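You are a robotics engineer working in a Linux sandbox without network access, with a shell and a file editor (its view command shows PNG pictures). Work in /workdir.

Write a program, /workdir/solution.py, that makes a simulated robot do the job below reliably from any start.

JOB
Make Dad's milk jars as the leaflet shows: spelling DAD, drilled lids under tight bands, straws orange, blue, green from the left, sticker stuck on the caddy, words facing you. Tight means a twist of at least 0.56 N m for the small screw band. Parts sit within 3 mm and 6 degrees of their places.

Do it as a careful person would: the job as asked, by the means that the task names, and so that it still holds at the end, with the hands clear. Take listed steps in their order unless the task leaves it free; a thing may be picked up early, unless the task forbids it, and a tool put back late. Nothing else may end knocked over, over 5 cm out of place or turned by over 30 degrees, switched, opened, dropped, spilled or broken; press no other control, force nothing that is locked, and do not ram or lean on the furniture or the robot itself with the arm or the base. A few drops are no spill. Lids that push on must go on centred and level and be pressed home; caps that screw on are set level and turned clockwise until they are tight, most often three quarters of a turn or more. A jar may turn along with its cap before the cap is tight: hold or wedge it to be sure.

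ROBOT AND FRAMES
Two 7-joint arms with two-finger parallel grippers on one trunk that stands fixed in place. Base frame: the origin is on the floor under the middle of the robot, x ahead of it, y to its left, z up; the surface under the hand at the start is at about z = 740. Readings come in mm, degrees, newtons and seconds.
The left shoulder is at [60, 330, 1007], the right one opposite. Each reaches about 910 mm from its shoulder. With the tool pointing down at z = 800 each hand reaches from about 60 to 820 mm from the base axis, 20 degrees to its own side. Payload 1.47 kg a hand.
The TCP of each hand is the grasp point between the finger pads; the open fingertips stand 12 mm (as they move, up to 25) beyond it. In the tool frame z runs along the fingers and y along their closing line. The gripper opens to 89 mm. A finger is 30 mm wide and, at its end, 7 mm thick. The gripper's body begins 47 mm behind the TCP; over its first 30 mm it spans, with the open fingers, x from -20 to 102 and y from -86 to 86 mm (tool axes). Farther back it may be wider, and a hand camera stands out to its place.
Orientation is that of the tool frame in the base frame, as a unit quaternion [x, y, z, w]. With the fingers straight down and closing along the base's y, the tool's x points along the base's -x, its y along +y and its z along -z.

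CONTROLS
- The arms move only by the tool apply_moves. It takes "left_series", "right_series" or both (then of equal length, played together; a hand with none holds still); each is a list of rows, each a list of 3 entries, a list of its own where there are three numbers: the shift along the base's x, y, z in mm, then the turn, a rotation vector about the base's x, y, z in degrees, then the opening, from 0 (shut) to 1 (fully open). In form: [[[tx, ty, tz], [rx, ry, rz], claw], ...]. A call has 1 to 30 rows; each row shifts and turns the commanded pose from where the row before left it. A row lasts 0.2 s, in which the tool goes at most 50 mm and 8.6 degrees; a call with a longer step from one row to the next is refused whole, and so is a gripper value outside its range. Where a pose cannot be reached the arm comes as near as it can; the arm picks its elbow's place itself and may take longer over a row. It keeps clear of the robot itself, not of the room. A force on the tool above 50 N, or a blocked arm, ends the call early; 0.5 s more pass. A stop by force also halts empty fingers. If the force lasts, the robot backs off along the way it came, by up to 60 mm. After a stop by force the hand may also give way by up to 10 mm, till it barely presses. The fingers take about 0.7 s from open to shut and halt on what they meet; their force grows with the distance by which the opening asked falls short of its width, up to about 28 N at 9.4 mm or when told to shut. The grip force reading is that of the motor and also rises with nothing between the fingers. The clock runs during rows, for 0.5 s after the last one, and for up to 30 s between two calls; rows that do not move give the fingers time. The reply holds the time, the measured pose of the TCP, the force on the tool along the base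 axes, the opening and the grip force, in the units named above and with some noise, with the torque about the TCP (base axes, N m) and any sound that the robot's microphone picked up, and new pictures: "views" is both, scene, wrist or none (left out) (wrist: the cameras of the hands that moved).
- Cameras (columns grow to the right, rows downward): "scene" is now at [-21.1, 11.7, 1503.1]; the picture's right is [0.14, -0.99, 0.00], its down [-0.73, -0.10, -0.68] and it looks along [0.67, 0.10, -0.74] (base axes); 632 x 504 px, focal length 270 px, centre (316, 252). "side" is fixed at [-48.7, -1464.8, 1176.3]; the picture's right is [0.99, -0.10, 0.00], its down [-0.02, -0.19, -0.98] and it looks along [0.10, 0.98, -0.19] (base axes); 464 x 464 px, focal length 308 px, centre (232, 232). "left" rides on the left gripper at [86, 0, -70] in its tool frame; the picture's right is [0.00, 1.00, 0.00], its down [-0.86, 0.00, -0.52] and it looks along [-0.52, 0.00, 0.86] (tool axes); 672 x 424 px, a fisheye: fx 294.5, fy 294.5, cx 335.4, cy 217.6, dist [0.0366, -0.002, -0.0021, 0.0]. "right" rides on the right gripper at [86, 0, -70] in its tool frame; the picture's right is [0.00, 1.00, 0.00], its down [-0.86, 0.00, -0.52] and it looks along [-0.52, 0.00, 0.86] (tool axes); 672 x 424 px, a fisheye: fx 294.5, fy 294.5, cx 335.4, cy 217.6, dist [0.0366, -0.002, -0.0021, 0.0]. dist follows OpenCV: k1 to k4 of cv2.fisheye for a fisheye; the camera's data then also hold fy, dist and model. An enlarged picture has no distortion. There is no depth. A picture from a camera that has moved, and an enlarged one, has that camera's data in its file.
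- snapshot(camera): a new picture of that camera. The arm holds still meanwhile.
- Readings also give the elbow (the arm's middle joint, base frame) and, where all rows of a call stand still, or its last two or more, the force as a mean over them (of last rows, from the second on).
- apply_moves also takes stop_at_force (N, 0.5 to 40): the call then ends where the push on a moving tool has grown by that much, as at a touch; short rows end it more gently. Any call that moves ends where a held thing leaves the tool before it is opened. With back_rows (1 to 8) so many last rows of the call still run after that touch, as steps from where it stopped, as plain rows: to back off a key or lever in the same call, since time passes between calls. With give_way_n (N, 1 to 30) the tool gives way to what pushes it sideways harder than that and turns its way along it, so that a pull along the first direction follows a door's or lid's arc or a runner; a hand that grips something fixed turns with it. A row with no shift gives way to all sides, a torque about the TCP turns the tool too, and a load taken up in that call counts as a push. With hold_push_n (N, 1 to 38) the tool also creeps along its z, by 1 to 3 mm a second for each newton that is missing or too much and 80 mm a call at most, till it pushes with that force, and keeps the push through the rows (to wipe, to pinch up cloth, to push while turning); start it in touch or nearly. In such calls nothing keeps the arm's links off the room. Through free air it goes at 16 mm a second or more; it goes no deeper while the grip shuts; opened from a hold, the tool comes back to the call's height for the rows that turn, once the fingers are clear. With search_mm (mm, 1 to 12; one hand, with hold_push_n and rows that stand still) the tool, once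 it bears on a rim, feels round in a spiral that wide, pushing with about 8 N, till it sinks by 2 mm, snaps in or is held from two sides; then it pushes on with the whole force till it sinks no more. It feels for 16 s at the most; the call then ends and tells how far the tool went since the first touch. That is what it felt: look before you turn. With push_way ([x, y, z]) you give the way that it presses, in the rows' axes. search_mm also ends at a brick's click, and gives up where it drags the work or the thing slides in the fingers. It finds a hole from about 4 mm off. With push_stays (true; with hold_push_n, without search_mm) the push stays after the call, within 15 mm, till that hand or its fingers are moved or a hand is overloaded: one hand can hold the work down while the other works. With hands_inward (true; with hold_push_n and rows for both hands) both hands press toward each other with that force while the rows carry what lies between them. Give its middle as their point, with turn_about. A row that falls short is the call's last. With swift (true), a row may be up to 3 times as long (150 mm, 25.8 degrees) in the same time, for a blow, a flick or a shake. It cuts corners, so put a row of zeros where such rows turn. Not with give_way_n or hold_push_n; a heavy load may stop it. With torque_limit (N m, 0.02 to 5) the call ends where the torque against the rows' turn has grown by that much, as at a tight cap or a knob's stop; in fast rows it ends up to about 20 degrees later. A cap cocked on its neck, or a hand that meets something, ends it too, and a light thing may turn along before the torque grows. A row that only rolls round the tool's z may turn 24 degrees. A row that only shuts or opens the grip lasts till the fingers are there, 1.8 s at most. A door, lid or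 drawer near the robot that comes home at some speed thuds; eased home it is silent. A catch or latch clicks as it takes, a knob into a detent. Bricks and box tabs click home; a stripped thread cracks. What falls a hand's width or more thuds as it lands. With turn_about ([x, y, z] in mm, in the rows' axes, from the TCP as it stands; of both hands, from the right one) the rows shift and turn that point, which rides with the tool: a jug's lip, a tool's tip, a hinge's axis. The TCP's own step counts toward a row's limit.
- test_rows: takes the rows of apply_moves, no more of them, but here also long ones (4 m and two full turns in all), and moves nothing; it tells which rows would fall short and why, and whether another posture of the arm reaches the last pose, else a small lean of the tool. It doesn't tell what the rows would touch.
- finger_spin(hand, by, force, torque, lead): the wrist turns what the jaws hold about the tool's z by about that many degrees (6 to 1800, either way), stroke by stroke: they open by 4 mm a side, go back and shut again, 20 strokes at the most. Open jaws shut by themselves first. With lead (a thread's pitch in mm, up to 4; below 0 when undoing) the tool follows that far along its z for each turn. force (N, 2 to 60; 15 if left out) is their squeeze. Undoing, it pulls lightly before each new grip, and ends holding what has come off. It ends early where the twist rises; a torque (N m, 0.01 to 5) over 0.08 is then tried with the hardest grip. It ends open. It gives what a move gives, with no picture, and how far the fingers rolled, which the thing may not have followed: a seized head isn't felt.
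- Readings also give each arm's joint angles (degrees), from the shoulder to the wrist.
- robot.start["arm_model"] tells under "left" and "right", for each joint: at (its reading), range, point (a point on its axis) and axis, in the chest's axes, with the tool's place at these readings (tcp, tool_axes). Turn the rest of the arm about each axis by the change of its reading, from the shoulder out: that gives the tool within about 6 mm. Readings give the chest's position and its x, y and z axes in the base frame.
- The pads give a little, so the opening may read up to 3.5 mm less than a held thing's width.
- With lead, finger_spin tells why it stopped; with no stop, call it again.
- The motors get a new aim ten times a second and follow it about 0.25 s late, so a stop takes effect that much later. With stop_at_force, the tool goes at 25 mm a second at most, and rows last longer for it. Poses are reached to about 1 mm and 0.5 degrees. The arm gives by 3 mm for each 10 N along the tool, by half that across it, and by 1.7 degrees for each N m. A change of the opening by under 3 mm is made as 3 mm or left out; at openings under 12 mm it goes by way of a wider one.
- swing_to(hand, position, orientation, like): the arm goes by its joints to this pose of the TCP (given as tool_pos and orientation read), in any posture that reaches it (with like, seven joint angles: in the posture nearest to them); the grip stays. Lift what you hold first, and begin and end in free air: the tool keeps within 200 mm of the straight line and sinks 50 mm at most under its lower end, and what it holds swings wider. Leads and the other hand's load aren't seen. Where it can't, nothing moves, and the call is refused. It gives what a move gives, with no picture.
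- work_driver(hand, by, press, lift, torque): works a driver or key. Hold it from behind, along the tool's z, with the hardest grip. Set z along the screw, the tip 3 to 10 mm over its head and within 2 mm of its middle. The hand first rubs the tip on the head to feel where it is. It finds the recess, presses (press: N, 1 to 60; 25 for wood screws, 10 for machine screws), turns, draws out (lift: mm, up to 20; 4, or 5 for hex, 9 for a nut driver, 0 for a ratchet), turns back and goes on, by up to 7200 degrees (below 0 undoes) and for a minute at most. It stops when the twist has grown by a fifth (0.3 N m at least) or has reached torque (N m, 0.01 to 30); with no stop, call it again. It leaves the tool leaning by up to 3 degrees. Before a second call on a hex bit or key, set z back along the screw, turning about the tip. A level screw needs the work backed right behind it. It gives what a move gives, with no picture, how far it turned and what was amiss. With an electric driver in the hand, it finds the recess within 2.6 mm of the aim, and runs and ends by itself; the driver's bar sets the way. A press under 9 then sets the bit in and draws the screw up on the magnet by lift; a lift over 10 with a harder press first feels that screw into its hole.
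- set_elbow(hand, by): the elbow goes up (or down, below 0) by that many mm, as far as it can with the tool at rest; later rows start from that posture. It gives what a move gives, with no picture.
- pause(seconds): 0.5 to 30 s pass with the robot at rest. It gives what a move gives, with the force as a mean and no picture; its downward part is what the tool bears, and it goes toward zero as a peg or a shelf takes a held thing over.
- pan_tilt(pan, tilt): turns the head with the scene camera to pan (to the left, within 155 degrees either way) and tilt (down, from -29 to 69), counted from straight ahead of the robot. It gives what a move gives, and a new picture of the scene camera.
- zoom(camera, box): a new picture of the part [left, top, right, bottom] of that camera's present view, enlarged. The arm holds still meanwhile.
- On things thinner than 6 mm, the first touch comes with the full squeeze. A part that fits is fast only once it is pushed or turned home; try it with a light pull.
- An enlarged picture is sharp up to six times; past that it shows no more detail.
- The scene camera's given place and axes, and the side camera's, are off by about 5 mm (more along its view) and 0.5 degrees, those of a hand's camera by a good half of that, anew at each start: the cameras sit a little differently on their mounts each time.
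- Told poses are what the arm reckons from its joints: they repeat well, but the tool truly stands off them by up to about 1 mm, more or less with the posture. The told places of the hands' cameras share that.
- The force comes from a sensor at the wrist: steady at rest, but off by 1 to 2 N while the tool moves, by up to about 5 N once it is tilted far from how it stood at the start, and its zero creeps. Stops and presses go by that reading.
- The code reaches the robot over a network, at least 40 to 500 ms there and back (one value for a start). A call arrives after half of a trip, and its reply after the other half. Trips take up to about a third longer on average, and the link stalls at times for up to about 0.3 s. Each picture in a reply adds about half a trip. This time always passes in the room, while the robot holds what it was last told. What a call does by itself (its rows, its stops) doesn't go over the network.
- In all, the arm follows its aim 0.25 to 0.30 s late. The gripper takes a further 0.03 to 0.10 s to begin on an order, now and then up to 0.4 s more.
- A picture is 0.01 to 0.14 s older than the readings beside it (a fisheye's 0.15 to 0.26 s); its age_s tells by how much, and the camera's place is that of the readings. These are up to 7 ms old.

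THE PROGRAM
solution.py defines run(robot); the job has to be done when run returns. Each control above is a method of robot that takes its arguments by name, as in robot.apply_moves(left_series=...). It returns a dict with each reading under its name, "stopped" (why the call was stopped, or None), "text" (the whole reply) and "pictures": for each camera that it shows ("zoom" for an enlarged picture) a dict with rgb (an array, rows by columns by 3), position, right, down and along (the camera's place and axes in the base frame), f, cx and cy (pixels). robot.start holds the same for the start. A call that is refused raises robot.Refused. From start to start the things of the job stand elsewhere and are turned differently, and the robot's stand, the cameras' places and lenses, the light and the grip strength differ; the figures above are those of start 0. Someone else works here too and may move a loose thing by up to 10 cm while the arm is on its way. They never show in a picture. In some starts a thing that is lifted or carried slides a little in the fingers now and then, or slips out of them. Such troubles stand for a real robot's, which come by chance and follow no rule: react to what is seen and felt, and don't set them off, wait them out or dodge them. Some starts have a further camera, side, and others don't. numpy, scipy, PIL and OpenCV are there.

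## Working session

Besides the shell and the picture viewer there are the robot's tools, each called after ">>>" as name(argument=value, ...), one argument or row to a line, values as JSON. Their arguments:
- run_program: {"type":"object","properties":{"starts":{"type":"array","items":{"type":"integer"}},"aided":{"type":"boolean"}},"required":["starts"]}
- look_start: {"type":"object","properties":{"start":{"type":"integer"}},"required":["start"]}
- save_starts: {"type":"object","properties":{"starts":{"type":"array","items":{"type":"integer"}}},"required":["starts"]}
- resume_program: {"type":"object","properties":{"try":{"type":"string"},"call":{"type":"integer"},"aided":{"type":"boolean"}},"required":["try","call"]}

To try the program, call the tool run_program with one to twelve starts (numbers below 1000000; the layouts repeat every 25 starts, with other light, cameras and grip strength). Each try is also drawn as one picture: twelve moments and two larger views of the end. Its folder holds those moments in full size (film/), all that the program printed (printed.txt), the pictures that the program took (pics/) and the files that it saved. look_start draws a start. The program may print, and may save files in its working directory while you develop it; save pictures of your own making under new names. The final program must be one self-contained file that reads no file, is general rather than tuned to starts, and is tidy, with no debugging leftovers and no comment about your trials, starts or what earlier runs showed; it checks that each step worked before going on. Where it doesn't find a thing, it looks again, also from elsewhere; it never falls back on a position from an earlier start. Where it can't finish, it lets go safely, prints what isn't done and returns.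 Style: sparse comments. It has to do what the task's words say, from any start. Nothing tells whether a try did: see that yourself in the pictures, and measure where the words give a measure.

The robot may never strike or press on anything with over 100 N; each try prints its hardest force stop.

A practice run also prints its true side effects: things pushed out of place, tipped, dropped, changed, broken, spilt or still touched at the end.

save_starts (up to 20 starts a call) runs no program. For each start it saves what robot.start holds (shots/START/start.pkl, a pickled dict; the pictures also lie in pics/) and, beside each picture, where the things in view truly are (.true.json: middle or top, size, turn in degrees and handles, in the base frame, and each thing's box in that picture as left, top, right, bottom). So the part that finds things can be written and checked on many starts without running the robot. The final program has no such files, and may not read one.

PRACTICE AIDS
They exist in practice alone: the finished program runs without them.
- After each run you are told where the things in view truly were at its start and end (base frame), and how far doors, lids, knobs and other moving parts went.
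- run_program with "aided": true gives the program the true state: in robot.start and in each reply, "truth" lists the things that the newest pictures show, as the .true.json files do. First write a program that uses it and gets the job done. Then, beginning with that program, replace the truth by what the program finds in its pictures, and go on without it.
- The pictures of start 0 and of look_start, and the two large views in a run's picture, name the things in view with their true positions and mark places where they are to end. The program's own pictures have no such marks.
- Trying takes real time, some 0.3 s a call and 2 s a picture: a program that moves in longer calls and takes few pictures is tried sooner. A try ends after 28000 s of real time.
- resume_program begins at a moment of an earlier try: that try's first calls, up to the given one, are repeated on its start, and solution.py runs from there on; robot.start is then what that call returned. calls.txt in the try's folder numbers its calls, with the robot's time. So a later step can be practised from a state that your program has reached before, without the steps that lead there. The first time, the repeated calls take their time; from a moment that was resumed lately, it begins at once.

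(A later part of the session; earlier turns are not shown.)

>>> run_program(
  starts=[67,68,119,72,123,124,128,131,135,136,141,145],
  aided=true,
)

```text
start 67: the program ran to its end; ended at 751 s after 421 calls; force stops 0; side effects: none; picture: runs/047_start67/film.png
truly, at the start (base frame, mm): oak jar caddy middle [617.0, 48.0, 757.0], turned 178.0 degrees; small mason jar middle [583.0, 317.0, 793.0], turned -84.0 degrees; small drilled lid middle [660.0, -185.0, 759.0], turned -90.0 degrees; striped straw middle [749.0, 315.0, 825.0], turned -84.0 degrees; small mason jar middle [608.0, 227.0, 793.0], turned -84.0 degrees; small drilled lid middle [660.0, -277.0, 759.0], turned -90.0 degrees; striped straw middle [736.0, 435.0, 825.0], turned -84.0 degrees; small mason jar middle [545.0, 418.0, 793.0], turned 103.0 degrees; small drilled lid middle [660.0, -369.0, 759.0], turned -90.0 degrees; striped straw middle [743.0, 375.0, 825.0], turned -84.0 degrees; speech bubble sticker middle [570.0, -261.0, 786.0], turned -90.0 degrees; small screw band middle [747.0, -185.0, 753.0], turned -90.0 degrees; small screw band middle [747.0, -369.0, 753.0], turned -90.0 degrees; small screw band middle [747.0, -277.0, 753.0], turned -90.0 degrees; jar tray middle [642.0, 324.0, 760.0], turned -84.0 degrees
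truly, at the end (base frame, mm): oak jar caddy middle [428.0, -6.0, 757.0], turned -90.0 degrees; small mason jar middle [453.0, 67.0, 799.0], turned -90.0 degrees; small drilled lid middle [660.0, -185.0, 759.0], turned -90.0 degrees; striped straw middle [749.0, 315.0, 825.0], turned -84.0 degrees; small mason jar middle [454.0, -5.0, 799.0], turned -92.0 degrees; small drilled lid middle [660.0, -277.0, 759.0], turned -90.0 degrees; striped straw middle [736.0, 435.0, 825.0], turned -84.0 degrees; small mason jar middle [453.0, -80.0, 799.0], turned -90.0 degrees; small drilled lid middle [660.0, -369.0, 759.0], turned -90.0 degrees; striped straw middle [743.0, 375.0, 825.0], turned -84.0 degrees; speech bubble sticker middle [394.0, -7.0, 774.0], turned -90.0 degrees; small screw band middle [747.0, -185.0, 753.0], turned -90.0 degrees; small screw band middle [747.0, -369.0, 753.0], turned -90.0 degrees; small screw band middle [747.0, -277.0, 753.0], turned -90.0 degrees
jar 3: the jar has slipped
jar 3: no jar was found
jar 3: no jar was found
jar 3: no jar was found
jar 3: no jar was found

start 68: the program ran to its end; ended at 290 s after 189 calls; force stops 0; side effects: sip sticker is still touched; picture: runs/047_start68/film.png
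truly, at the start (base frame, mm): oak jar caddy middle [545.0, 2.0, 757.0], turned 88.0 degrees; small mason jar middle [588.0, 309.0, 793.0], turned -89.0 degrees; small drilled lid middle [660.0, -185.0, 759.0], turned -90.0 degrees; striped straw middle [753.0, 291.0, 825.0], turned -89.0 degrees; small mason jar middle [604.0, 216.0, 793.0], turned -89.0 degrees; small drilled lid middle [660.0, -277.0, 759.0], turned -90.0 degrees; striped straw middle [752.0, 411.0, 825.0], turned -89.0 degrees; small mason jar middle [597.0, 402.0, 793.0], turned -89.0 degrees; small drilled lid middle [660.0, -369.0, 759.0], turned -90.0 degrees; striped straw middle [753.0, 351.0, 825.0], turned -89.0 degrees; speech bubble sticker middle [570.0, -261.0, 786.0], turned -90.0 degrees; small screw band middle [747.0, -185.0, 753.0], turned -90.0 degrees; small screw band middle [747.0, -369.0, 753.0], turned -90.0 degrees; small screw band middle [747.0, -277.0, 753.0], turned -90.0 degrees; jar tray middle [648.0, 310.0, 760.0], turned -89.0 degrees; lid tray middle [655.0, -280.0, 763.0], turned -90.0 degrees
truly, at the end (base frame, mm): oak jar caddy middle [429.0, -5.0, 757.0], turned -90.0 degrees; small mason jar middle [588.0, 309.0, 793.0], turned -89.0 degrees; small drilled lid middle [660.0, -185.0, 759.0], turned -90.0 degrees; striped straw middle [753.0, 291.0, 825.0], turned -89.0 degrees; small mason jar middle [604.0, 216.0, 793.0], turned -89.0 degrees; small drilled lid middle [660.0, -277.0, 759.0], turned -90.0 degrees; striped straw middle [752.0, 411.0, 825.0], turned -89.0 degrees; small mason jar middle [597.0, 402.0, 793.0], turned -89.0 degrees; small drilled lid middle [660.0, -369.0, 759.0], turned -90.0 degrees; striped straw middle [753.0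, 351.0, 825.0], turned -89.0 degrees; speech bubble sticker middle [458.0, -276.0, 931.0], turned 76.0 degrees; small screw band middle [747.0, -185.0, 753.0], turned -90.0 degrees; small screw band middle [747.0, -369.0, 753.0], turned -90.0 degrees; small screw band middle [747.0, -277.0, 753.0], turned -90.0 degrees; lid tray middle [655.0, -280.0, 763.0], turned -90.0 degrees
laying the sticker: injected
laying the sticker: the sticker is not where it was
laying the sticker: the sticker is not where it was
laying the sticker: the sticker is not where it was
laying the sticker: the sticker is not where it was

start 119: the program ran to its end; ended at 978 s after 681 calls; force stops 0; side effects: none; picture: runs/047_start119/film.png
truly, at the start (base frame, mm): oak jar caddy middle [603.0, -78.0, 757.0], turned -95.0 degrees; small mason jar middle [594.0, 214.0, 793.0], turned -89.0 degrees; small drilled lid middle [659.0, -279.0, 759.0], turned -92.0 degrees; striped straw middle [760.0, 196.0, 825.0], turned -89.0 degrees; small mason jar middle [611.0, 122.0, 793.0], turned -89.0 degrees; small drilled lid middle [655.0, -371.0, 759.0], turned -92.0 degrees; striped straw middle [759.0, 316.0, 825.0], turned -89.0 degrees; small mason jar middle [603.0, 307.0, 793.0], turned -89.0 degrees; small drilled lid middle [652.0, -462.0, 759.0], turned -92.0 degrees; striped straw middle [759.0, 256.0, 825.0], turned -89.0 degrees; speech bubble sticker middle [565.0, -351.0, 786.0], turned -92.0 degrees; small screw band middle [746.0, -282.0, 753.0], turned -92.0 degrees; small screw band middle [739.0, -466.0, 753.0], turned -92.0 degrees; small screw band middle [742.0, -374.0, 753.0], turned -92.0 degrees; jar tray middle [655.0, 215.0, 760.0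], turned -89.0 degrees; lid tray middle [650.0, -373.0, 763.0], turned -92.0 degrees
truly, at the end (base frame, mm): oak jar caddy middle [390.0, -135.0, 757.0], turned -102.0 degrees; small mason jar middle [400.0, -212.0, 799.0], turned -106.0 degrees; small drilled lid middle [381.0, -280.0, 741.0], turned -74.0 degrees; striped straw middle [760.0, 196.0, 825.0], turned -89.0 degrees; small mason jar middle [350.0, -141.0, 822.0], turned -83.0 degrees; small drilled lid middle [432.0, -69.0, 847.0], turned -103.0 degrees; striped straw middle [759.0, 316.0, 825.0], turned -89.0 degrees; small mason jar middle [432.0, -68.0, 799.0], turned -102.0 degrees; small drilled lid middle [380.0, -286.0, 744.0], turned -58.0 degrees; striped straw middle [759.0, 256.0, 825.0], turned -89.0 degrees; speech bubble sticker middle [358.0, -128.0, 774.0], turned -103.0 degrees; small screw band middle [742.0, -277.0, 753.0], turned -91.0 degrees; small screw band middle [738.0, -461.0, 753.0], turned -91.0 degrees; small screw band middle [740.0, -369.0, 753.0], turned -91.0 degrees; lid tray middle [648.0, -370.0, 763.0], turned -91.0 degrees
jar 3: the jar is not in the hand
lid 1: the lid is not in the hand
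lid 2: the jar is not where it was
lid 2: the jar is not where it was
lid 2: the lid is not between the fingers
lid 2: the fingers met something beside the lid
lid 2: the right hand did not reach [ 380. -284.  792.]

start 72: the program ran to its end; ended at 795 s after 503 calls; force stops 0; side effects: none; picture: runs/047_start72/film.png
truly, at the start (base frame, mm): oak jar caddy middle [658.0, 38.0, 757.0], turned 162.0 degrees; small mason jar middle [595.0, 320.0, 793.0], turned -90.0 degrees; small drilled lid middle [660.0, -185.0, 759.0], turned -90.0 degrees; striped straw middle [760.0, 300.0, 825.0], turned -90.0 degrees; small mason jar middle [610.0, 227.0, 793.0], turned -90.0 degrees; small drilled lid middle [660.0, -277.0, 759.0], turned -90.0 degrees; striped straw middle [760.0, 420.0, 825.0], turned -90.0 degrees; small mason jar middle [586.0, 432.0, 793.0], turned -124.0 degrees; small drilled lid middle [660.0, -369.0, 759.0], turned -90.0 degrees; striped straw middle [760.0, 360.0, 825.0], turned -90.0 degrees; speech bubble sticker middle [570.0, -260.0, 786.0], turned -90.0 degrees; small screw band middle [747.0, -185.0, 753.0], turned -90.0 degrees; small screw band middle [747.0, -369.0, 753.0], turned -90.0 degrees; small screw band middle [747.0, -277.0, 753.0], turned -90.0 degrees; lid tray middle [655.0, -280.0, 763.0], turned -90.0 degrees
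truly, at the end (base frame, mm): oak jar caddy middle [427.0, -4.0, 757.0], turned -90.0 degrees; small mason jar middle [452.0, 69.0, 799.0], turned -90.0 degrees; small drilled lid middle [660.0, -185.0, 759.0], turned -90.0 degrees; striped straw middle [760.0, 300.0, 825.0], turned -90.0 degrees; small mason jar middle [454.0, -4.0, 799.0], turned -90.0 degrees; small drilled lid middle [660.0, -277.0, 759.0], turned -90.0 degrees; striped straw middle [760.0, 420.0, 825.0], turned -90.0 degrees; small mason jar middle [453.0, -78.0, 799.0], turned -90.0 degrees; small drilled lid middle [660.0, -369.0, 759.0], turned -90.0 degrees; striped straw middle [760.0, 360.0, 825.0], turned -90.0 degrees; speech bubble sticker middle [392.0, -5.0, 774.0], turned -90.0 degrees; small screw band middle [747.0, -185.0, 753.0], turned -90.0 degrees; small screw band middle [747.0, -369.0, 753.0], turned -90.0 degrees; small screw band middle [747.0, -277.0, 753.0], turned -90.0 degrees
jar 3: the jar has slipped
jar 3: no jar was found
jar 3: no jar was found
jar 3: no jar was found
jar 3: no jar was found

start 123: the program ran to its end; ended at 1265 s after 754 calls; force stops 0; side effects: spilled 14 ml or g; something was spilt; picture: runs/047_start123/film.png
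truly, at the start (base frame, mm): oak jar caddy middle [585.0, 19.0, 757.0], turned -112.0 degrees; small mason jar middle [595.0, 320.0, 793.0], turned -90.0 degrees; small drilled lid middle [653.0, -197.0, 759.0], turned -90.0 degrees; striped straw middle [760.0, 300.0, 825.0], turned -90.0 degrees; small mason jar middle [610.0, 227.0, 793.0], turned -90.0 degrees; small drilled lid middle [652.0, -289.0, 759.0], turned -90.0 degrees; striped straw middle [760.0, 420.0, 825.0], turned -90.0 degrees; small mason jar middle [605.0, 413.0, 793.0], turned -90.0 degrees; small drilled lid middle [652.0, -381.0, 759.0], turned -90.0 degrees; striped straw middle [760.0, 360.0, 825.0], turned -90.0 degrees; speech bubble sticker middle [562.0, -272.0, 786.0], turned -90.0 degrees; small screw band middle [740.0, -197.0, 753.0], turned -90.0 degrees; small screw band middle [739.0, -381.0, 753.0], turned -90.0 degrees; small screw band middle [739.0, -289.0, 753.0], turned -90.0 degrees
truly, at the end (base frame, mm): oak jar caddy middle [428.0, -5.0, 757.0], turned -90.0 degrees; small mason jar middle [453.0, -79.0, 799.0], turned -90.0 degrees; small drilled lid middle [398.0, -30.0, 776.0], turned -20.0 degrees; striped straw middle [760.0, 300.0, 825.0], turned -90.0 degrees; small mason jar middle [453.0, -8.0, 801.0], turned -88.0 degrees; small drilled lid middle [389.0, -234.0, 741.0], turned 51.0 degrees; striped straw middle [760.0, 420.0, 825.0], turned -90.0 degrees; small mason jar middle [459.0, 57.0, 808.0], turned -85.0 degrees; small drilled lid middle [391.0, -180.0, 741.0], turned -33.0 degrees; striped straw middle [760.0, 360.0, 825.0], turned -90.0 degrees; speech bubble sticker middle [393.0, -5.0, 774.0], turned -93.0 degrees; small screw band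 middle [740.0, -197.0, 753.0], turned -90.0 degrees; small screw band middle [739.0, -381.0, 753.0], turned -90.0 degrees; small screw band middle [394.0, -205.0, 750.0], turned 53.0 degrees
jar 1: the jar has slipped
lid 2: the lid is not in the hand
band 1: the band is not in the hand
band 1: the lid is not where it was
band 1: the band is not between the fingers
band 1: the lid is not where it was
band 1: the lid is not where it was

start 124: the program ran to its end; ended at 883 s after 544 calls; force stops 0; side effects: none; picture: runs/047_start124/film.png
truly, at the start (base frame, mm): oak jar caddy middle [649.0, 14.0, 757.0], turned 175.0 degrees; small mason jar middle [588.0, 327.0, 793.0], turned -91.0 degrees; small drilled lid middle [654.0, -185.0, 759.0], turned -96.0 degrees; striped straw middle [753.0, 304.0, 825.0], turned -91.0 degrees; small mason jar middle [601.0, 234.0, 793.0], turned -91.0 degrees; small drilled lid middle [644.0, -276.0, 759.0], turned -96.0 degrees; striped straw middle [756.0, 424.0, 825.0], turned -91.0 degrees; small mason jar middle [548.0, 441.0, 793.0], turned -62.0 degrees; small drilled lid middle [635.0, -368.0, 759.0], turned -96.0 degrees; striped straw middle [754.0, 364.0, 825.0], turned -91.0 degrees; speech bubble sticker middle [556.0, -251.0, 786.0], turned -96.0 degrees; small screw band middle [740.0, -194.0, 753.0], turned -96.0 degrees; small screw band middle [721.0, -377.0, 753.0], turned -96.0 degrees; small screw band middle [731.0, -285.0, 753.0], turned -96.0 degrees; lid tray middle [639.0, -279.0, 763.0], turned -96.0 degrees; jar tray middle [649.0, 326.0, 760.0], turned -91.0 degrees
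truly, at the end (base frame, mm): oak jar caddy middle [428.0, -3.0, 757.0], turned -90.0 degrees; small mason jar middle [455.0, 72.0, 799.0], turned -91.0 degrees; small drilled lid middle [654.0, -185.0, 759.0], turned -96.0 degrees; striped straw middle [753.0, 304.0, 825.0], turned -91.0 degrees; small mason jar middle [454.0, -2.0, 799.0], turned -91.0 degrees; small drilled lid middle [644.0, -276.0, 759.0], turned -96.0 degrees; striped straw middle [756.0, 424.0, 825.0], turned -91.0 degrees; small mason jar middle [453.0, -78.0, 799.0], turned -91.0 degrees; small drilled lid middle [635.0, -368.0, 759.0], turned -96.0 degrees; striped straw middle [754.0, 364.0, 825.0], turned -91.0 degrees; speech bubble sticker middle [395.0, -3.0, 774.0], turned -91.0 degrees; small screw band middle [740.0, -194.0, 753.0], turned -96.0 degrees; small screw band middle [721.0, -377.0, 753.0], turned -96.0 degrees; small screw band middle [731.0, -285.0, 753.0], turned -96.0 degrees
jar 3: the jar has slipped
jar 3: no jar was found
jar 3: no jar was found
jar 3: no jar was found
jar 3: no jar was found

start 128: the program ran to its end; ended at 626 s after 414 calls; force stops 0; side effects: none; picture: runs/047_start128/film.png
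truly, at the start (base frame, mm): oak jar caddy middle [576.0, 12.0, 757.0], turned 32.0 degrees; small mason jar middle [592.0, 321.0, 793.0], turned -88.0 degrees; small drilled lid middle [660.0, -185.0, 759.0], turned -90.0 degrees; striped straw middle [757.0, 306.0, 825.0], turned -88.0 degrees; small mason jar middle [609.0, 228.0, 793.0], turned -88.0 degrees; small drilled lid middle [660.0, -277.0, 759.0], turned -90.0 degrees; striped straw middle [754.0, 426.0, 825.0], turned -88.0 degrees; small mason jar middle [599.0, 414.0, 793.0], turned -88.0 degrees; small drilled lid middle [660.0, -369.0, 759.0], turned -90.0 degrees; striped straw middle [755.0, 366.0, 825.0], turned -88.0 degrees; speech bubble sticker middle [570.0, -261.0, 786.0], turned -90.0 degrees; small screw band middle [747.0, -185.0, 753.0], turned -90.0 degrees; small screw band middle [747.0, -369.0, 753.0], turned -90.0 degrees; small screw band middle [747.0, -277.0, 753.0], turned -90.0 degrees; jar tray middle [652.0, 323.0, 760.0], turned -88.0 degrees
truly, at the end (base frame, mm): oak jar caddy middle [428.0, -2.0, 757.0], turned -90.0 degrees; small mason jar middle [455.0, -77.0, 799.0], turned -90.0 degrees; small drilled lid middle [660.0, -185.0, 759.0], turned -90.0 degrees; striped straw middle [757.0, 306.0, 825.0], turned -88.0 degrees; small mason jar middle [454.0, -9.0, 806.0], turned -90.0 degrees; small drilled lid middle [660.0, -277.0, 759.0], turned -90.0 degrees; striped straw middle [754.0, 426.0, 825.0], turned -88.0 degrees; small mason jar middle [454.0, 72.0, 799.0], turned -89.0 degrees; small drilled lid middle [660.0, -369.0, 759.0], turned -90.0 degrees; striped straw middle [755.0, 366.0, 825.0], turned -88.0 degrees; speech bubble sticker middle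 [394.0, -3.0, 774.0], turned -90.0 degrees; small screw band middle [747.0, -185.0, 753.0], turned -90.0 degrees; small screw band middle [747.0, -369.0, 753.0], turned -90.0 degrees; small screw band middle [747.0, -277.0, 753.0], turned -90.0 degrees
jar 3: the jar has slipped
jar 3: no jar was found
jar 3: no jar was found
jar 3: no jar was found
jar 3: no jar was found

start 131: the program ran to its end; ended at 270 s after 183 calls; force stops 0; side effects: sip sticker is still touched; picture: runs/047_start131/film.png
truly, at the start (base frame, mm): oak jar caddy middle [609.0, -78.0, 757.0], turned -85.0 degrees; small mason jar middle [595.0, 220.0, 793.0], turned -90.0 degrees; small drilled lid middle [656.0, -289.0, 759.0], turned -92.0 degrees; striped straw middle [760.0, 200.0, 825.0], turned -90.0 degrees; small mason jar middle [610.0, 127.0, 793.0], turned -90.0 degrees; small drilled lid middle [653.0, -380.0, 759.0], turned -92.0 degrees; striped straw middle [760.0, 320.0, 825.0], turned -90.0 degrees; small mason jar middle [577.0, 322.0, 793.0], turned 111.0 degrees; small drilled lid middle [650.0, -472.0, 759.0], turned -92.0 degrees; striped straw middle [760.0, 260.0, 825.0], turned -90.0 degrees; speech bubble sticker middle [563.0, -361.0, 786.0], turned -92.0 degrees; small screw band middle [743.0, -291.0, 753.0], turned -92.0 degrees; small screw band middle [737.0, -475.0, 753.0], turned -92.0 degrees; small screw band middle [740.0, -383.0, 753.0], turned -92.0 degrees; jar tray middle [655.0, 220.0, 760.0], turned -90.0 degrees
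truly, at the end (base frame, mm): oak jar caddy middle [428.0, -5.0, 757.0], turned -90.0 degrees; small mason jar middle [595.0, 220.0, 793.0], turned -90.0 degrees; small drilled lid middle [656.0, -289.0, 759.0], turned -92.0 degrees; striped straw middle [760.0, 200.0, 825.0], turned -90.0 degrees; small mason jar middle [610.0, 127.0, 793.0], turned -90.0 degrees; small drilled lid middle [653.0, -381.0, 759.0], turned -92.0 degrees; striped straw middle [760.0, 320.0, 825.0], turned -90.0 degrees; small mason jar middle [577.0, 322.0, 793.0], turned 111.0 degrees; small drilled lid middle [650.0, -473.0, 759.0], turned -92.0 degrees; striped straw middle [760.0, 260.0, 825.0], turned -90.0 degrees; speech bubble sticker middle [469.0, -286.0, 927.0], turned 99.0 degrees; small screw band middle [743.0, -292.0, 753.0], turned -92.0 degrees; small screw band middle [737.0, -475.0, 753.0], turned -92.0 degrees; small screw band middle [740.0, -383.0, 753.0], turned -92.0 degrees; lid tray middle [648.0, -383.0, 763.0], turned -92.0 degrees
laying the sticker: injected
laying the sticker: the sticker is not where it was
laying the sticker: the sticker is not where it was
laying the sticker: the sticker is not where it was
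laying the sticker: the sticker is not where it was

start 135: the program ran to its end; ended at 787 s after 516 calls; force stops 0; side effects: none; picture: runs/047_start135/film.png
truly, at the start (base frame, mm): oak jar caddy middle [579.0, 67.0, 757.0], turned 25.0 degrees; small mason jar middle [592.0, 362.0, 793.0], turned -91.0 degrees; small drilled lid middle [660.0, -135.0, 759.0], turned -90.0 degrees; striped straw middle [756.0, 338.0, 825.0], turned -91.0 degrees; small mason jar middle [605.0, 268.0, 793.0], turned -91.0 degrees; small drilled lid middle [660.0, -227.0, 759.0], turned -90.0 degrees; striped straw middle [759.0, 457.0, 825.0], turned -91.0 degrees; small mason jar middle [584.0, 454.0, 793.0], turned 79.0 degrees; small drilled lid middle [660.0, -319.0, 759.0], turned -90.0 degrees; striped straw middle [758.0, 398.0, 825.0], turned -91.0 degrees; speech bubble sticker middle [570.0, -211.0, 786.0], turned -90.0 degrees; small screw band middle [747.0, -135.0, 753.0], turned -90.0 degrees; small screw band middle [747.0, -319.0, 753.0], turned -90.0 degrees; small screw band middle [747.0, -227.0, 753.0], turned -90.0 degrees; jar tray middle [652.0, 360.0, 760.0], turned -91.0 degrees; lid tray middle [655.0, -230.0, 763.0], turned -90.0 degrees
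truly, at the end (base frame, mm): oak jar caddy middle [428.0, -9.0, 757.0], turned -89.0 degrees; small mason jar middle [317.0, 185.0, 787.0], turned -128.0 degrees; small drilled lid middle [660.0, -135.0, 759.0], turned -90.0 degrees; striped straw middle [756.0, 338.0, 825.0], turned -91.0 degrees; small mason jar middle [455.0, -7.0, 799.0], turned -89.0 degrees; small drilled lid middle [660.0, -227.0, 759.0], turned -90.0 degrees; striped straw middle [759.0, 457.0, 825.0], turned -91.0 degrees; small mason jar middle [454.0, -82.0, 799.0], turned -89.0 degrees; small drilled lid middle [660.0, -319.0, 759.0], turned -90.0 degrees; striped straw middle [758.0, 397.0, 825.0], turned -91.0 degrees; speech bubble sticker middle [394.0, -10.0, 774.0], turned -88.0 degrees; small screw band middle [747.0, -135.0, 753.0], turned -90.0 degrees; small screw band middle [747.0, -319.0, 753.0], turned -90.0 degrees; small screw band middle [747.0, -227.0, 753.0], turned -90.0 degrees
jar 1: the jar has slipped
jar 1: the jar catches on something
jar 3: no jar was found
jar 3: no jar was found
jar 3: no jar was found
jar 3: no jar was found
jar 3: no jar was found

start 136: the program ran to its end; ended at 1559 s after 984 calls; force stops 0; side effects: none; picture: runs/047_start136/film.png
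truly, at the start (base frame, mm): oak jar caddy middle [559.0, 34.0, 757.0], turned -169.0 degrees; small mason jar middle [595.0, 320.0, 793.0], turned -90.0 degrees; small drilled lid middle [662.0, -179.0, 759.0], turned -90.0 degrees; striped straw middle [760.0, 300.0, 825.0], turned -90.0 degrees; small mason jar middle [610.0, 227.0, 793.0], turned -90.0 degrees; small drilled lid middle [662.0, -271.0, 759.0], turned -90.0 degrees; striped straw middle [760.0, 420.0, 825.0], turned -90.0 degrees; small mason jar middle [572.0, 497.0, 787.0], turned -1.0 degrees; small drilled lid middle [661.0, -363.0, 759.0], turned -90.0 degrees; striped straw middle [760.0, 360.0, 825.0], turned -90.0 degrees; speech bubble sticker middle [571.0, -254.0, 786.0], turned -90.0 degrees; small screw band middle [749.0, -179.0, 753.0], turned -90.0 degrees; small screw band middle [748.0, -363.0, 753.0], turned -90.0 degrees; small screw band middle [749.0, -271.0, 753.0], turned -90.0 degrees; jar tray middle [655.0, 320.0, 760.0], turned -90.0 degrees
truly, at the end (base frame, mm): oak jar caddy middle [426.0, -7.0, 757.0], turned -91.0 degrees; small mason jar middle [452.0, 67.0, 799.0], turned -90.0 degrees; small drilled lid middle [452.0, -7.0, 847.0], turned -94.0 degrees; striped straw middle [760.0, 300.0, 825.0], turned -90.0 degrees; small mason jar middle [452.0, -7.0, 799.0], turned -91.0 degrees; small drilled lid middle [451.0, -81.0, 847.0], turned -91.0 degrees; striped straw middle [760.0, 420.0, 825.0], turned -90.0 degrees; small mason jar middle [450.0, -82.0, 799.0], turned -91.0 degrees; small drilled lid middle [452.0, 67.0, 847.0], turned -92.0 degrees; striped straw middle [760.0, 360.0, 825.0], turned -90.0 degrees; speech bubble sticker middle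 [393.0, -6.0, 774.0], turned -91.0 degrees; small screw band middle [452.0, -7.0, 843.0], turned -92.0 degrees; small screw band middle [452.0, 67.0, 843.0], turned -96.0 degrees; small screw band middle [493.0, -206.0, 756.0], turned -94.0 degrees
jar 2: the jar has slipped
jar 3: the jar has slipped
lid 1: the lid is not in the hand
band 2: the band is not in the hand
band 3: no band was found
band 3: no band was found
band 3: no band was found
band 3: no band was found
band 3: the fingers met something beside the band

start 141: the program ran to its end; ended at 1139 s after 751 calls; force stops 0; side effects: spilled 5 ml or g; something was spilt; picture: runs/047_start141/film.png
truly, at the start (base frame, mm): oak jar caddy middle [635.0, 38.0, 757.0], turned -7.0 degrees; small mason jar middle [595.0, 320.0, 793.0], turned -90.0 degrees; small drilled lid middle [660.0, -185.0, 759.0], turned -90.0 degrees; striped straw middle [760.0, 300.0, 825.0], turned -90.0 degrees; small mason jar middle [610.0, 227.0, 793.0], turned -90.0 degrees; small drilled lid middle [660.0, -277.0, 759.0], turned -90.0 degrees; striped straw middle [760.0, 420.0, 825.0], turned -90.0 degrees; small mason jar middle [548.0, 404.0, 793.0], turned 137.0 degrees; small drilled lid middle [660.0, -369.0, 759.0], turned -90.0 degrees; striped straw middle [760.0, 360.0, 825.0], turned -90.0 degrees; speech bubble sticker middle [570.0, -260.0, 786.0], turned -90.0 degrees; small screw band middle [747.0, -185.0, 753.0], turned -90.0 degrees; small screw band middle [747.0, -369.0, 753.0], turned -90.0 degrees; small screw band middle [747.0, -277.0, 753.0], turned -90.0 degrees; lid tray middle [655.0, -280.0, 763.0], turned -90.0 degrees
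truly, at the end (base frame, mm): oak jar caddy middle [428.0, -6.0, 757.0], turned -90.0 degrees; small mason jar middle [454.0, 54.0, 805.0], turned -90.0 degrees; small drilled lid middle [454.0, 18.0, 849.0], turned -138.0 degrees; striped straw middle [760.0, 300.0, 825.0], turned -90.0 degrees; small mason jar middle [454.0, -8.0, 801.0], turned -90.0 degrees; small drilled lid middle [455.0, -79.0, 847.0], turned -90.0 degrees; striped straw middle [760.0, 420.0, 825.0], turned -90.0 degrees; small mason jar middle [455.0, -79.0, 799.0], turned -90.0 degrees; small drilled lid middle [455.0, -18.0, 849.0], turned -89.0 degrees; striped straw middle [760.0, 360.0, 825.0], turned -90.0 degrees; speech bubble sticker middle [394.0, -5.0, 774.0], turned -90.0 degrees; small screw band middle [395.0, -205.0, 747.0], turned 42.0 degrees; small screw band middle [750.0, -368.0, 753.0], turned -90.0 degrees; small screw band middle [750.0, -276.0, 753.0], turned -90.0 degrees
jar 1: the jar has slipped
lid 2: the lid is not in the hand
band 1: the band is not in the hand
band 1: the lid is not where it was
band 1: the lid is not where it was
band 1: the lid is not where it was
band 1: the lid is not where it was

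start 145: the program ran to its end; ended at 1649 s after 842 calls; force stops 0; side effects: none; picture: runs/047_start145/film.png
truly, at the start (base frame, mm): oak jar caddy middle [549.0, 56.0, 757.0], turned 24.0 degrees; small mason jar middle [581.0, 349.0, 793.0], turned -92.0 degrees; small drilled lid middle [660.0, -135.0, 759.0], turned -90.0 degrees; striped straw middle [746.0, 325.0, 825.0], turned -92.0 degrees; small mason jar middle [594.0, 256.0, 793.0], turned -92.0 degrees; small drilled lid middle [660.0, -227.0, 759.0], turned -90.0 degrees; striped straw middle [749.0, 445.0, 825.0], turned -92.0 degrees; small mason jar middle [594.0, 442.0, 793.0], turned -92.0 degrees; small drilled lid middle [660.0, -319.0, 759.0], turned -90.0 degrees; striped straw middle [747.0, 385.0, 825.0], turned -92.0 degrees; speech bubble sticker middle [570.0, -210.0, 786.0], turned -90.0 degrees; small screw band middle [747.0, -135.0, 753.0], turned -90.0 degrees; small screw band middle [747.0, -319.0, 753.0], turned -90.0 degrees; small screw band middle [747.0, -227.0, 753.0], turned -90.0 degrees; lid tray middle [655.0, -230.0, 763.0], turned -90.0 degrees; jar tray middle [641.0, 348.0, 760.0], turned -92.0 degrees
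truly, at the end (base frame, mm): oak jar caddy middle [426.0, -6.0, 757.0], turned -91.0 degrees; small mason jar middle [450.0, -81.0, 799.0], turned -92.0 degrees; small drilled lid middle [450.0, -81.0, 847.0], turned -92.0 degrees; striped straw middle [452.0, 68.0, 832.0], turned -126.0 degrees; small mason jar middle [453.0, -6.0, 799.0], turned -91.0 degrees; small drilled lid middle [453.0, -6.0, 847.0], turned -94.0 degrees; striped straw middle [453.0, -5.0, 832.0], turned -125.0 degrees; small mason jar middle [453.0, 68.0, 799.0], turned -91.0 degrees; small drilled lid middle [453.0, 68.0, 847.0], turned -90.0 degrees; striped straw middle [450.0, -80.0, 832.0], turned -116.0 degrees; speech bubble sticker middle [390.0, -5.0, 774.0], turned -93.0 degrees; small screw band middle [450.0, -81.0, 843.0], turned -98.0 degrees; small screw band middle [453.0, 68.0, 843.0], turned -98.0 degrees; small screw band middle [453.0, -6.0, 843.0], turned -100.0 degrees
jar 2: the jar has slipped
lid 1: the lid is not in the hand
band 2: the band is not in the hand
the green straw: the straw is not in the hand
```

```bash
cd /workdir; python3 dev/sum.py 047 | cut -c1-900; grep -h INJECT runs/047*/say.txt | cut -c1-140 | sort -k5 | uniq | head -40
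```

```text
119 C(427,-6,-90) |jar1 822 |jar2 822 |jar3 !!drop <the jar is not in the hand> <the jar is not in the hand> <no jar with a label that is wanted> slide[0.0,0.0,-4.5] slide[0.0,0.0,-3.0] 833 816 |lid1 !!drop <the lid is not in the hand> <the lid is not where it was> <the lid is not where it was> 867 |lid2 <the jar is not where it was> <the lid is not where it was> <the jar is not where it was> <the lid is not between the fingers> C(395,-142,-101) <the lid is not where it was> <the fingers met something beside the lid> <the lid is not where it was> <the right hand did not reach [ 380. -284.  792.]> #681 1735s END [] ['lid 2', 'lid 3', 'band 1', 'tightening band 1', 'band 2', 'tightening 
123 C(428,-5,-91) |jar1 !!drop <the jar has slipped> 839 841 822 |jar2 slide[0.0,0.0,5.1] 828 |jar3 822 |lid1 868 |lid2 !!drop <the lid is not in the hand> <the lid is not where it was> <the lid is not where it was> 868 |lid3 868 |band1 !!drop <the band is not in the hand> <the lid is not where it was> <the band is not where it was> <the band is not between the fingers> <the band is not where it was> <the lid is not where it was> <the band is not where it was> <the lid is not where it was> #754 2604s END [] ['band 1', 'tightening band 1', 'band 2', 'tightening band 2', 'band 3',
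124 C(428,-3,-90) |jar1 slide[0.0,0.0,2.1] 825 |jar2 822 |jar3 !!drop <the jar is not in the hand> <the jar has slipped> <no jar with a label that is wanted> <no jar with a label that is wanted> <no jar with a label that is wanted> <no jar was found> <no jar with a label that is wanted> <no jar with a label that is wanted> <no jar was found> <no jar with a label that is wanted> <no jar with a label that is wanted> <no jar was found> <no jar with a label that is wanted> <no jar with a label that is wanted> <no jar was found> #544 1404s END [] ['jar 3', 'lid 1', 'lid 2', 'lid 3', 'band 1', 'tightening band 1', 'ban
128 C(428,-3,-90) |jar1 slide[0.0,0.0,4.0] 844 838 827 |jar2 C(429,-2,-90) 823 |jar3 !!drop <the jar is not in the hand> <the jar has slipped> C(428,-2,-90) <no jar with a label that is wanted> <no jar was found> <no jar was found> <no jar was found> <no jar was found> #414 1111s END [] ['jar 3', 'lid 1', 'lid 2', 'lid 3', 'band 1', 'tightening band 1', 'ban
131 !!raise <injected> C(428,-5,-90) <the sticker is not where it was> <the sticker is not where it was> <the sticker is not where it was> <the sticker is not where it was> #183 569s END [] ['laying the sticker', 'pressing the sticker on', 'jar 1', 'jar 2', 'jar 
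135 C(428,-6,-90) |jar1 slide[0.0,0.0,6.3] !!drop <the jar has slipped> <no jar with a label that is wanted> <the jar catches on something> C(428,-9,-89) 823 |jar2 822 |jar3 <no jar was found> <no jar was found> <no jar was found> <no jar was found> <no jar with a label that is wanted> <no jar was found> #516 1435s END [] ['jar 3', 'lid 1', 'lid 2', 'lid 3', 'band 1', 'tightening band 1', 'ban
136 C(427,-5,-90) |jar1 823 |jar2 !!drop <the jar has slipped> C(427,-6,-90) 822 |jar3 <the jar has slipped> 823 |lid1 !!drop 873 <the lid is not in the hand> 868 |lid2 <the lid is not where it was> 868 |lid3 867 |band1 867 spin399 |band2 !!drop <the band is not in the hand> C(427,-5,-90) <the band is not where it was> <the band is not where it was> <the band is not where it was> <the band is not where it was> 865 spin506 |band3 <the band is not where it was> <the band is not where it was> <the band is not where it was> <the band is not where it was> <the band is not where it was> <the band is not where it was> <the band is not where it was> <the band is not where it was> <the band is not where it was> <no band was found> C(426,-6,-91) <the band is not where it was> <the band is not where it was> <the band is not where it was> <the band is not where it was> <the band is not where it was>
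141 C(428,-5,-90) |jar1 !!drop <the jar has slipped> 823 |jar2 822 |jar3 822 |lid1 870 |lid2 !!drop <the lid is not in the hand> <the lid is not where it was> <the lid is not where it was> 868 |lid3 870 |band1 !!drop <the band is not in the hand> <the lid is not where it was> <the band is not where it was> <the lid is not where it was> <the band is not where it was> <the lid is not where it was> C(428,-6,-90) <the band is not where it was> <the lid is not where it was> #751 2450s END [] ['band 1', 'tightening band 1', 'band 2', 'tightening band 2', 'band 3',
145 C(429,-4,-90) |jar1 822 |jar2 !!drop <the jar has slipped> slide[0.0,0.0,-2.0] 821 |jar3 822 |lid1 !!drop 873 <the lid is not in the hand> 867 |lid2 <the lid is not where it was> 867 |lid3 868 |band1 866 spin492 |band2 !!drop <the band is not in the hand> <the band is not where it was> 868 spin440 |band3 867 spin399 C(426,-6,-91) |green !!drop <the straw is not in the hand> ax ax |blue ax ax |orange ax #842 3199s END [] []
67 C(428,-6,-90) |jar1 823 |jar2 822 |jar3 !!drop <the jar is not in the hand> <the jar has slipped> <no jar with a label that is wanted> <no jar with a label that is wanted> <no jar with a label that is wanted> <no jar was found> <no jar with a label that is wanted> <no jar with a label that is wanted> <no jar was found> <no jar with a label that is wanted> <no jar with a label that is wanted> <no jar was found> <no jar with a label that is wanted> <no jar with a label that is wanted> <no jar was found> #421 1143s END [] ['jar 3', 'lid 1', 'lid 2', 'lid 3', 'band 1', 'tightening band 1', 'ban
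68 !!raise <injected> C(429,-5,-90) <the sticker is not where it was> <the sticker is not where it was> <the sticker is not where it was> <the sticker is not where it was> #189 600s END [] ['laying the sticker', 'pressing the sticker on', 'jar 1', 'jar 2', 'jar 
72 C(427,-4,-90) |jar1 822 |jar2 822 |jar3 !!drop <the jar is not in the hand> <the jar has slipped> <no jar with a label that is wanted> <no jar with a label that is wanted> <no jar with a label that is wanted> <no jar was found> <no jar with a label that is wanted> <no jar with a label that is wanted> <no jar was found> <no jar with a label that is wanted> <no jar with a label that is wanted> <no jar was found> <no jar with a label that is wanted> <no jar with a label that is wanted> <no jar was found> #503 1265s END [] ['jar 3', 'lid 1', 'lid 2', 'lid 3', 'band 1', 'tightening band 1', 'ban
#532 1479s INJECT drop ('band 1', 'place_band.seat.bring') [454.2, 70.3, 882.3]
#538 1412s INJECT drop ('band 1', 'place_band.seat.bring') [454.3, 68.1, 882.6]
#600 1759s INJECT drop ('band 2', 'place_band.fetch') [453.1, -204.9, 820.7]
#548 2058s INJECT drop ('band 2', 'place_band.fetch') [455.8, -203.6, 820.8]
#155 461s INJECT drop ('jar 1', 'place_jar.carry') [381.0, 184.4, 852.8]
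#162 504s INJECT drop ('jar 1', 'place_jar.carry') [381.2, 184.1, 858.2]
#161 521s INJECT drop ('jar 1', 'place_jar.carry') [381.3, -79.2, 852.3]
#220 656s INJECT drop ('jar 2', 'place_jar.carry') [439.7, 320.5, 834.6]
#202 704s INJECT drop ('jar 2', 'place_jar.carry') [440.6, 255.0, 834.6]
#304 804s INJECT drop ('jar 3', 'place_jar.seat.bring') [452.0, -6.3, 850.9]
#256 828s INJECT drop ('jar 3', 'place_jar.seat.bring') [452.8, -7.2, 852.3]
#269 790s INJECT drop ('jar 3', 'place_jar.seat.bring') [453.3, -1.5, 851.9]
#272 778s INJECT drop ('jar 3', 'place_jar.seat.bring') [453.4, -2.5, 850.7]
#286 864s INJECT drop ('jar 3', 'place_jar.seat.bring') [455.0, -3.2, 852.2]
#79 287s INJECT raise ('laying the sticker', 'lay_sticker') [427.1, -4.6, 899.9]
#73 269s INJECT raise ('laying the sticker', 'lay_sticker') [427.8, -5.1, 900.3]
#394 1093s INJECT drop ('lid 1', 'place_lid.bring') [452.2, 68.2, 875.9]
#344 1176s INJECT drop ('lid 1', 'place_lid.bring') [453.4, 70.4, 874.8]
#429 1104s INJECT drop ('lid 1', 'place_lid.look_down') [452.9, -8.0, 896.7]
#394 1129s INJECT drop ('lid 2', 'place_lid.fetch') [651.5, -381.7, 797.6]
#381 1044s INJECT drop ('lid 2', 'place_lid.fetch') [662.2, -276.8, 799.3]
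#696 2890s INJECT drop ('the green straw', 'place_straw.take_straw') [742.1, 389.8, 948.3]
```

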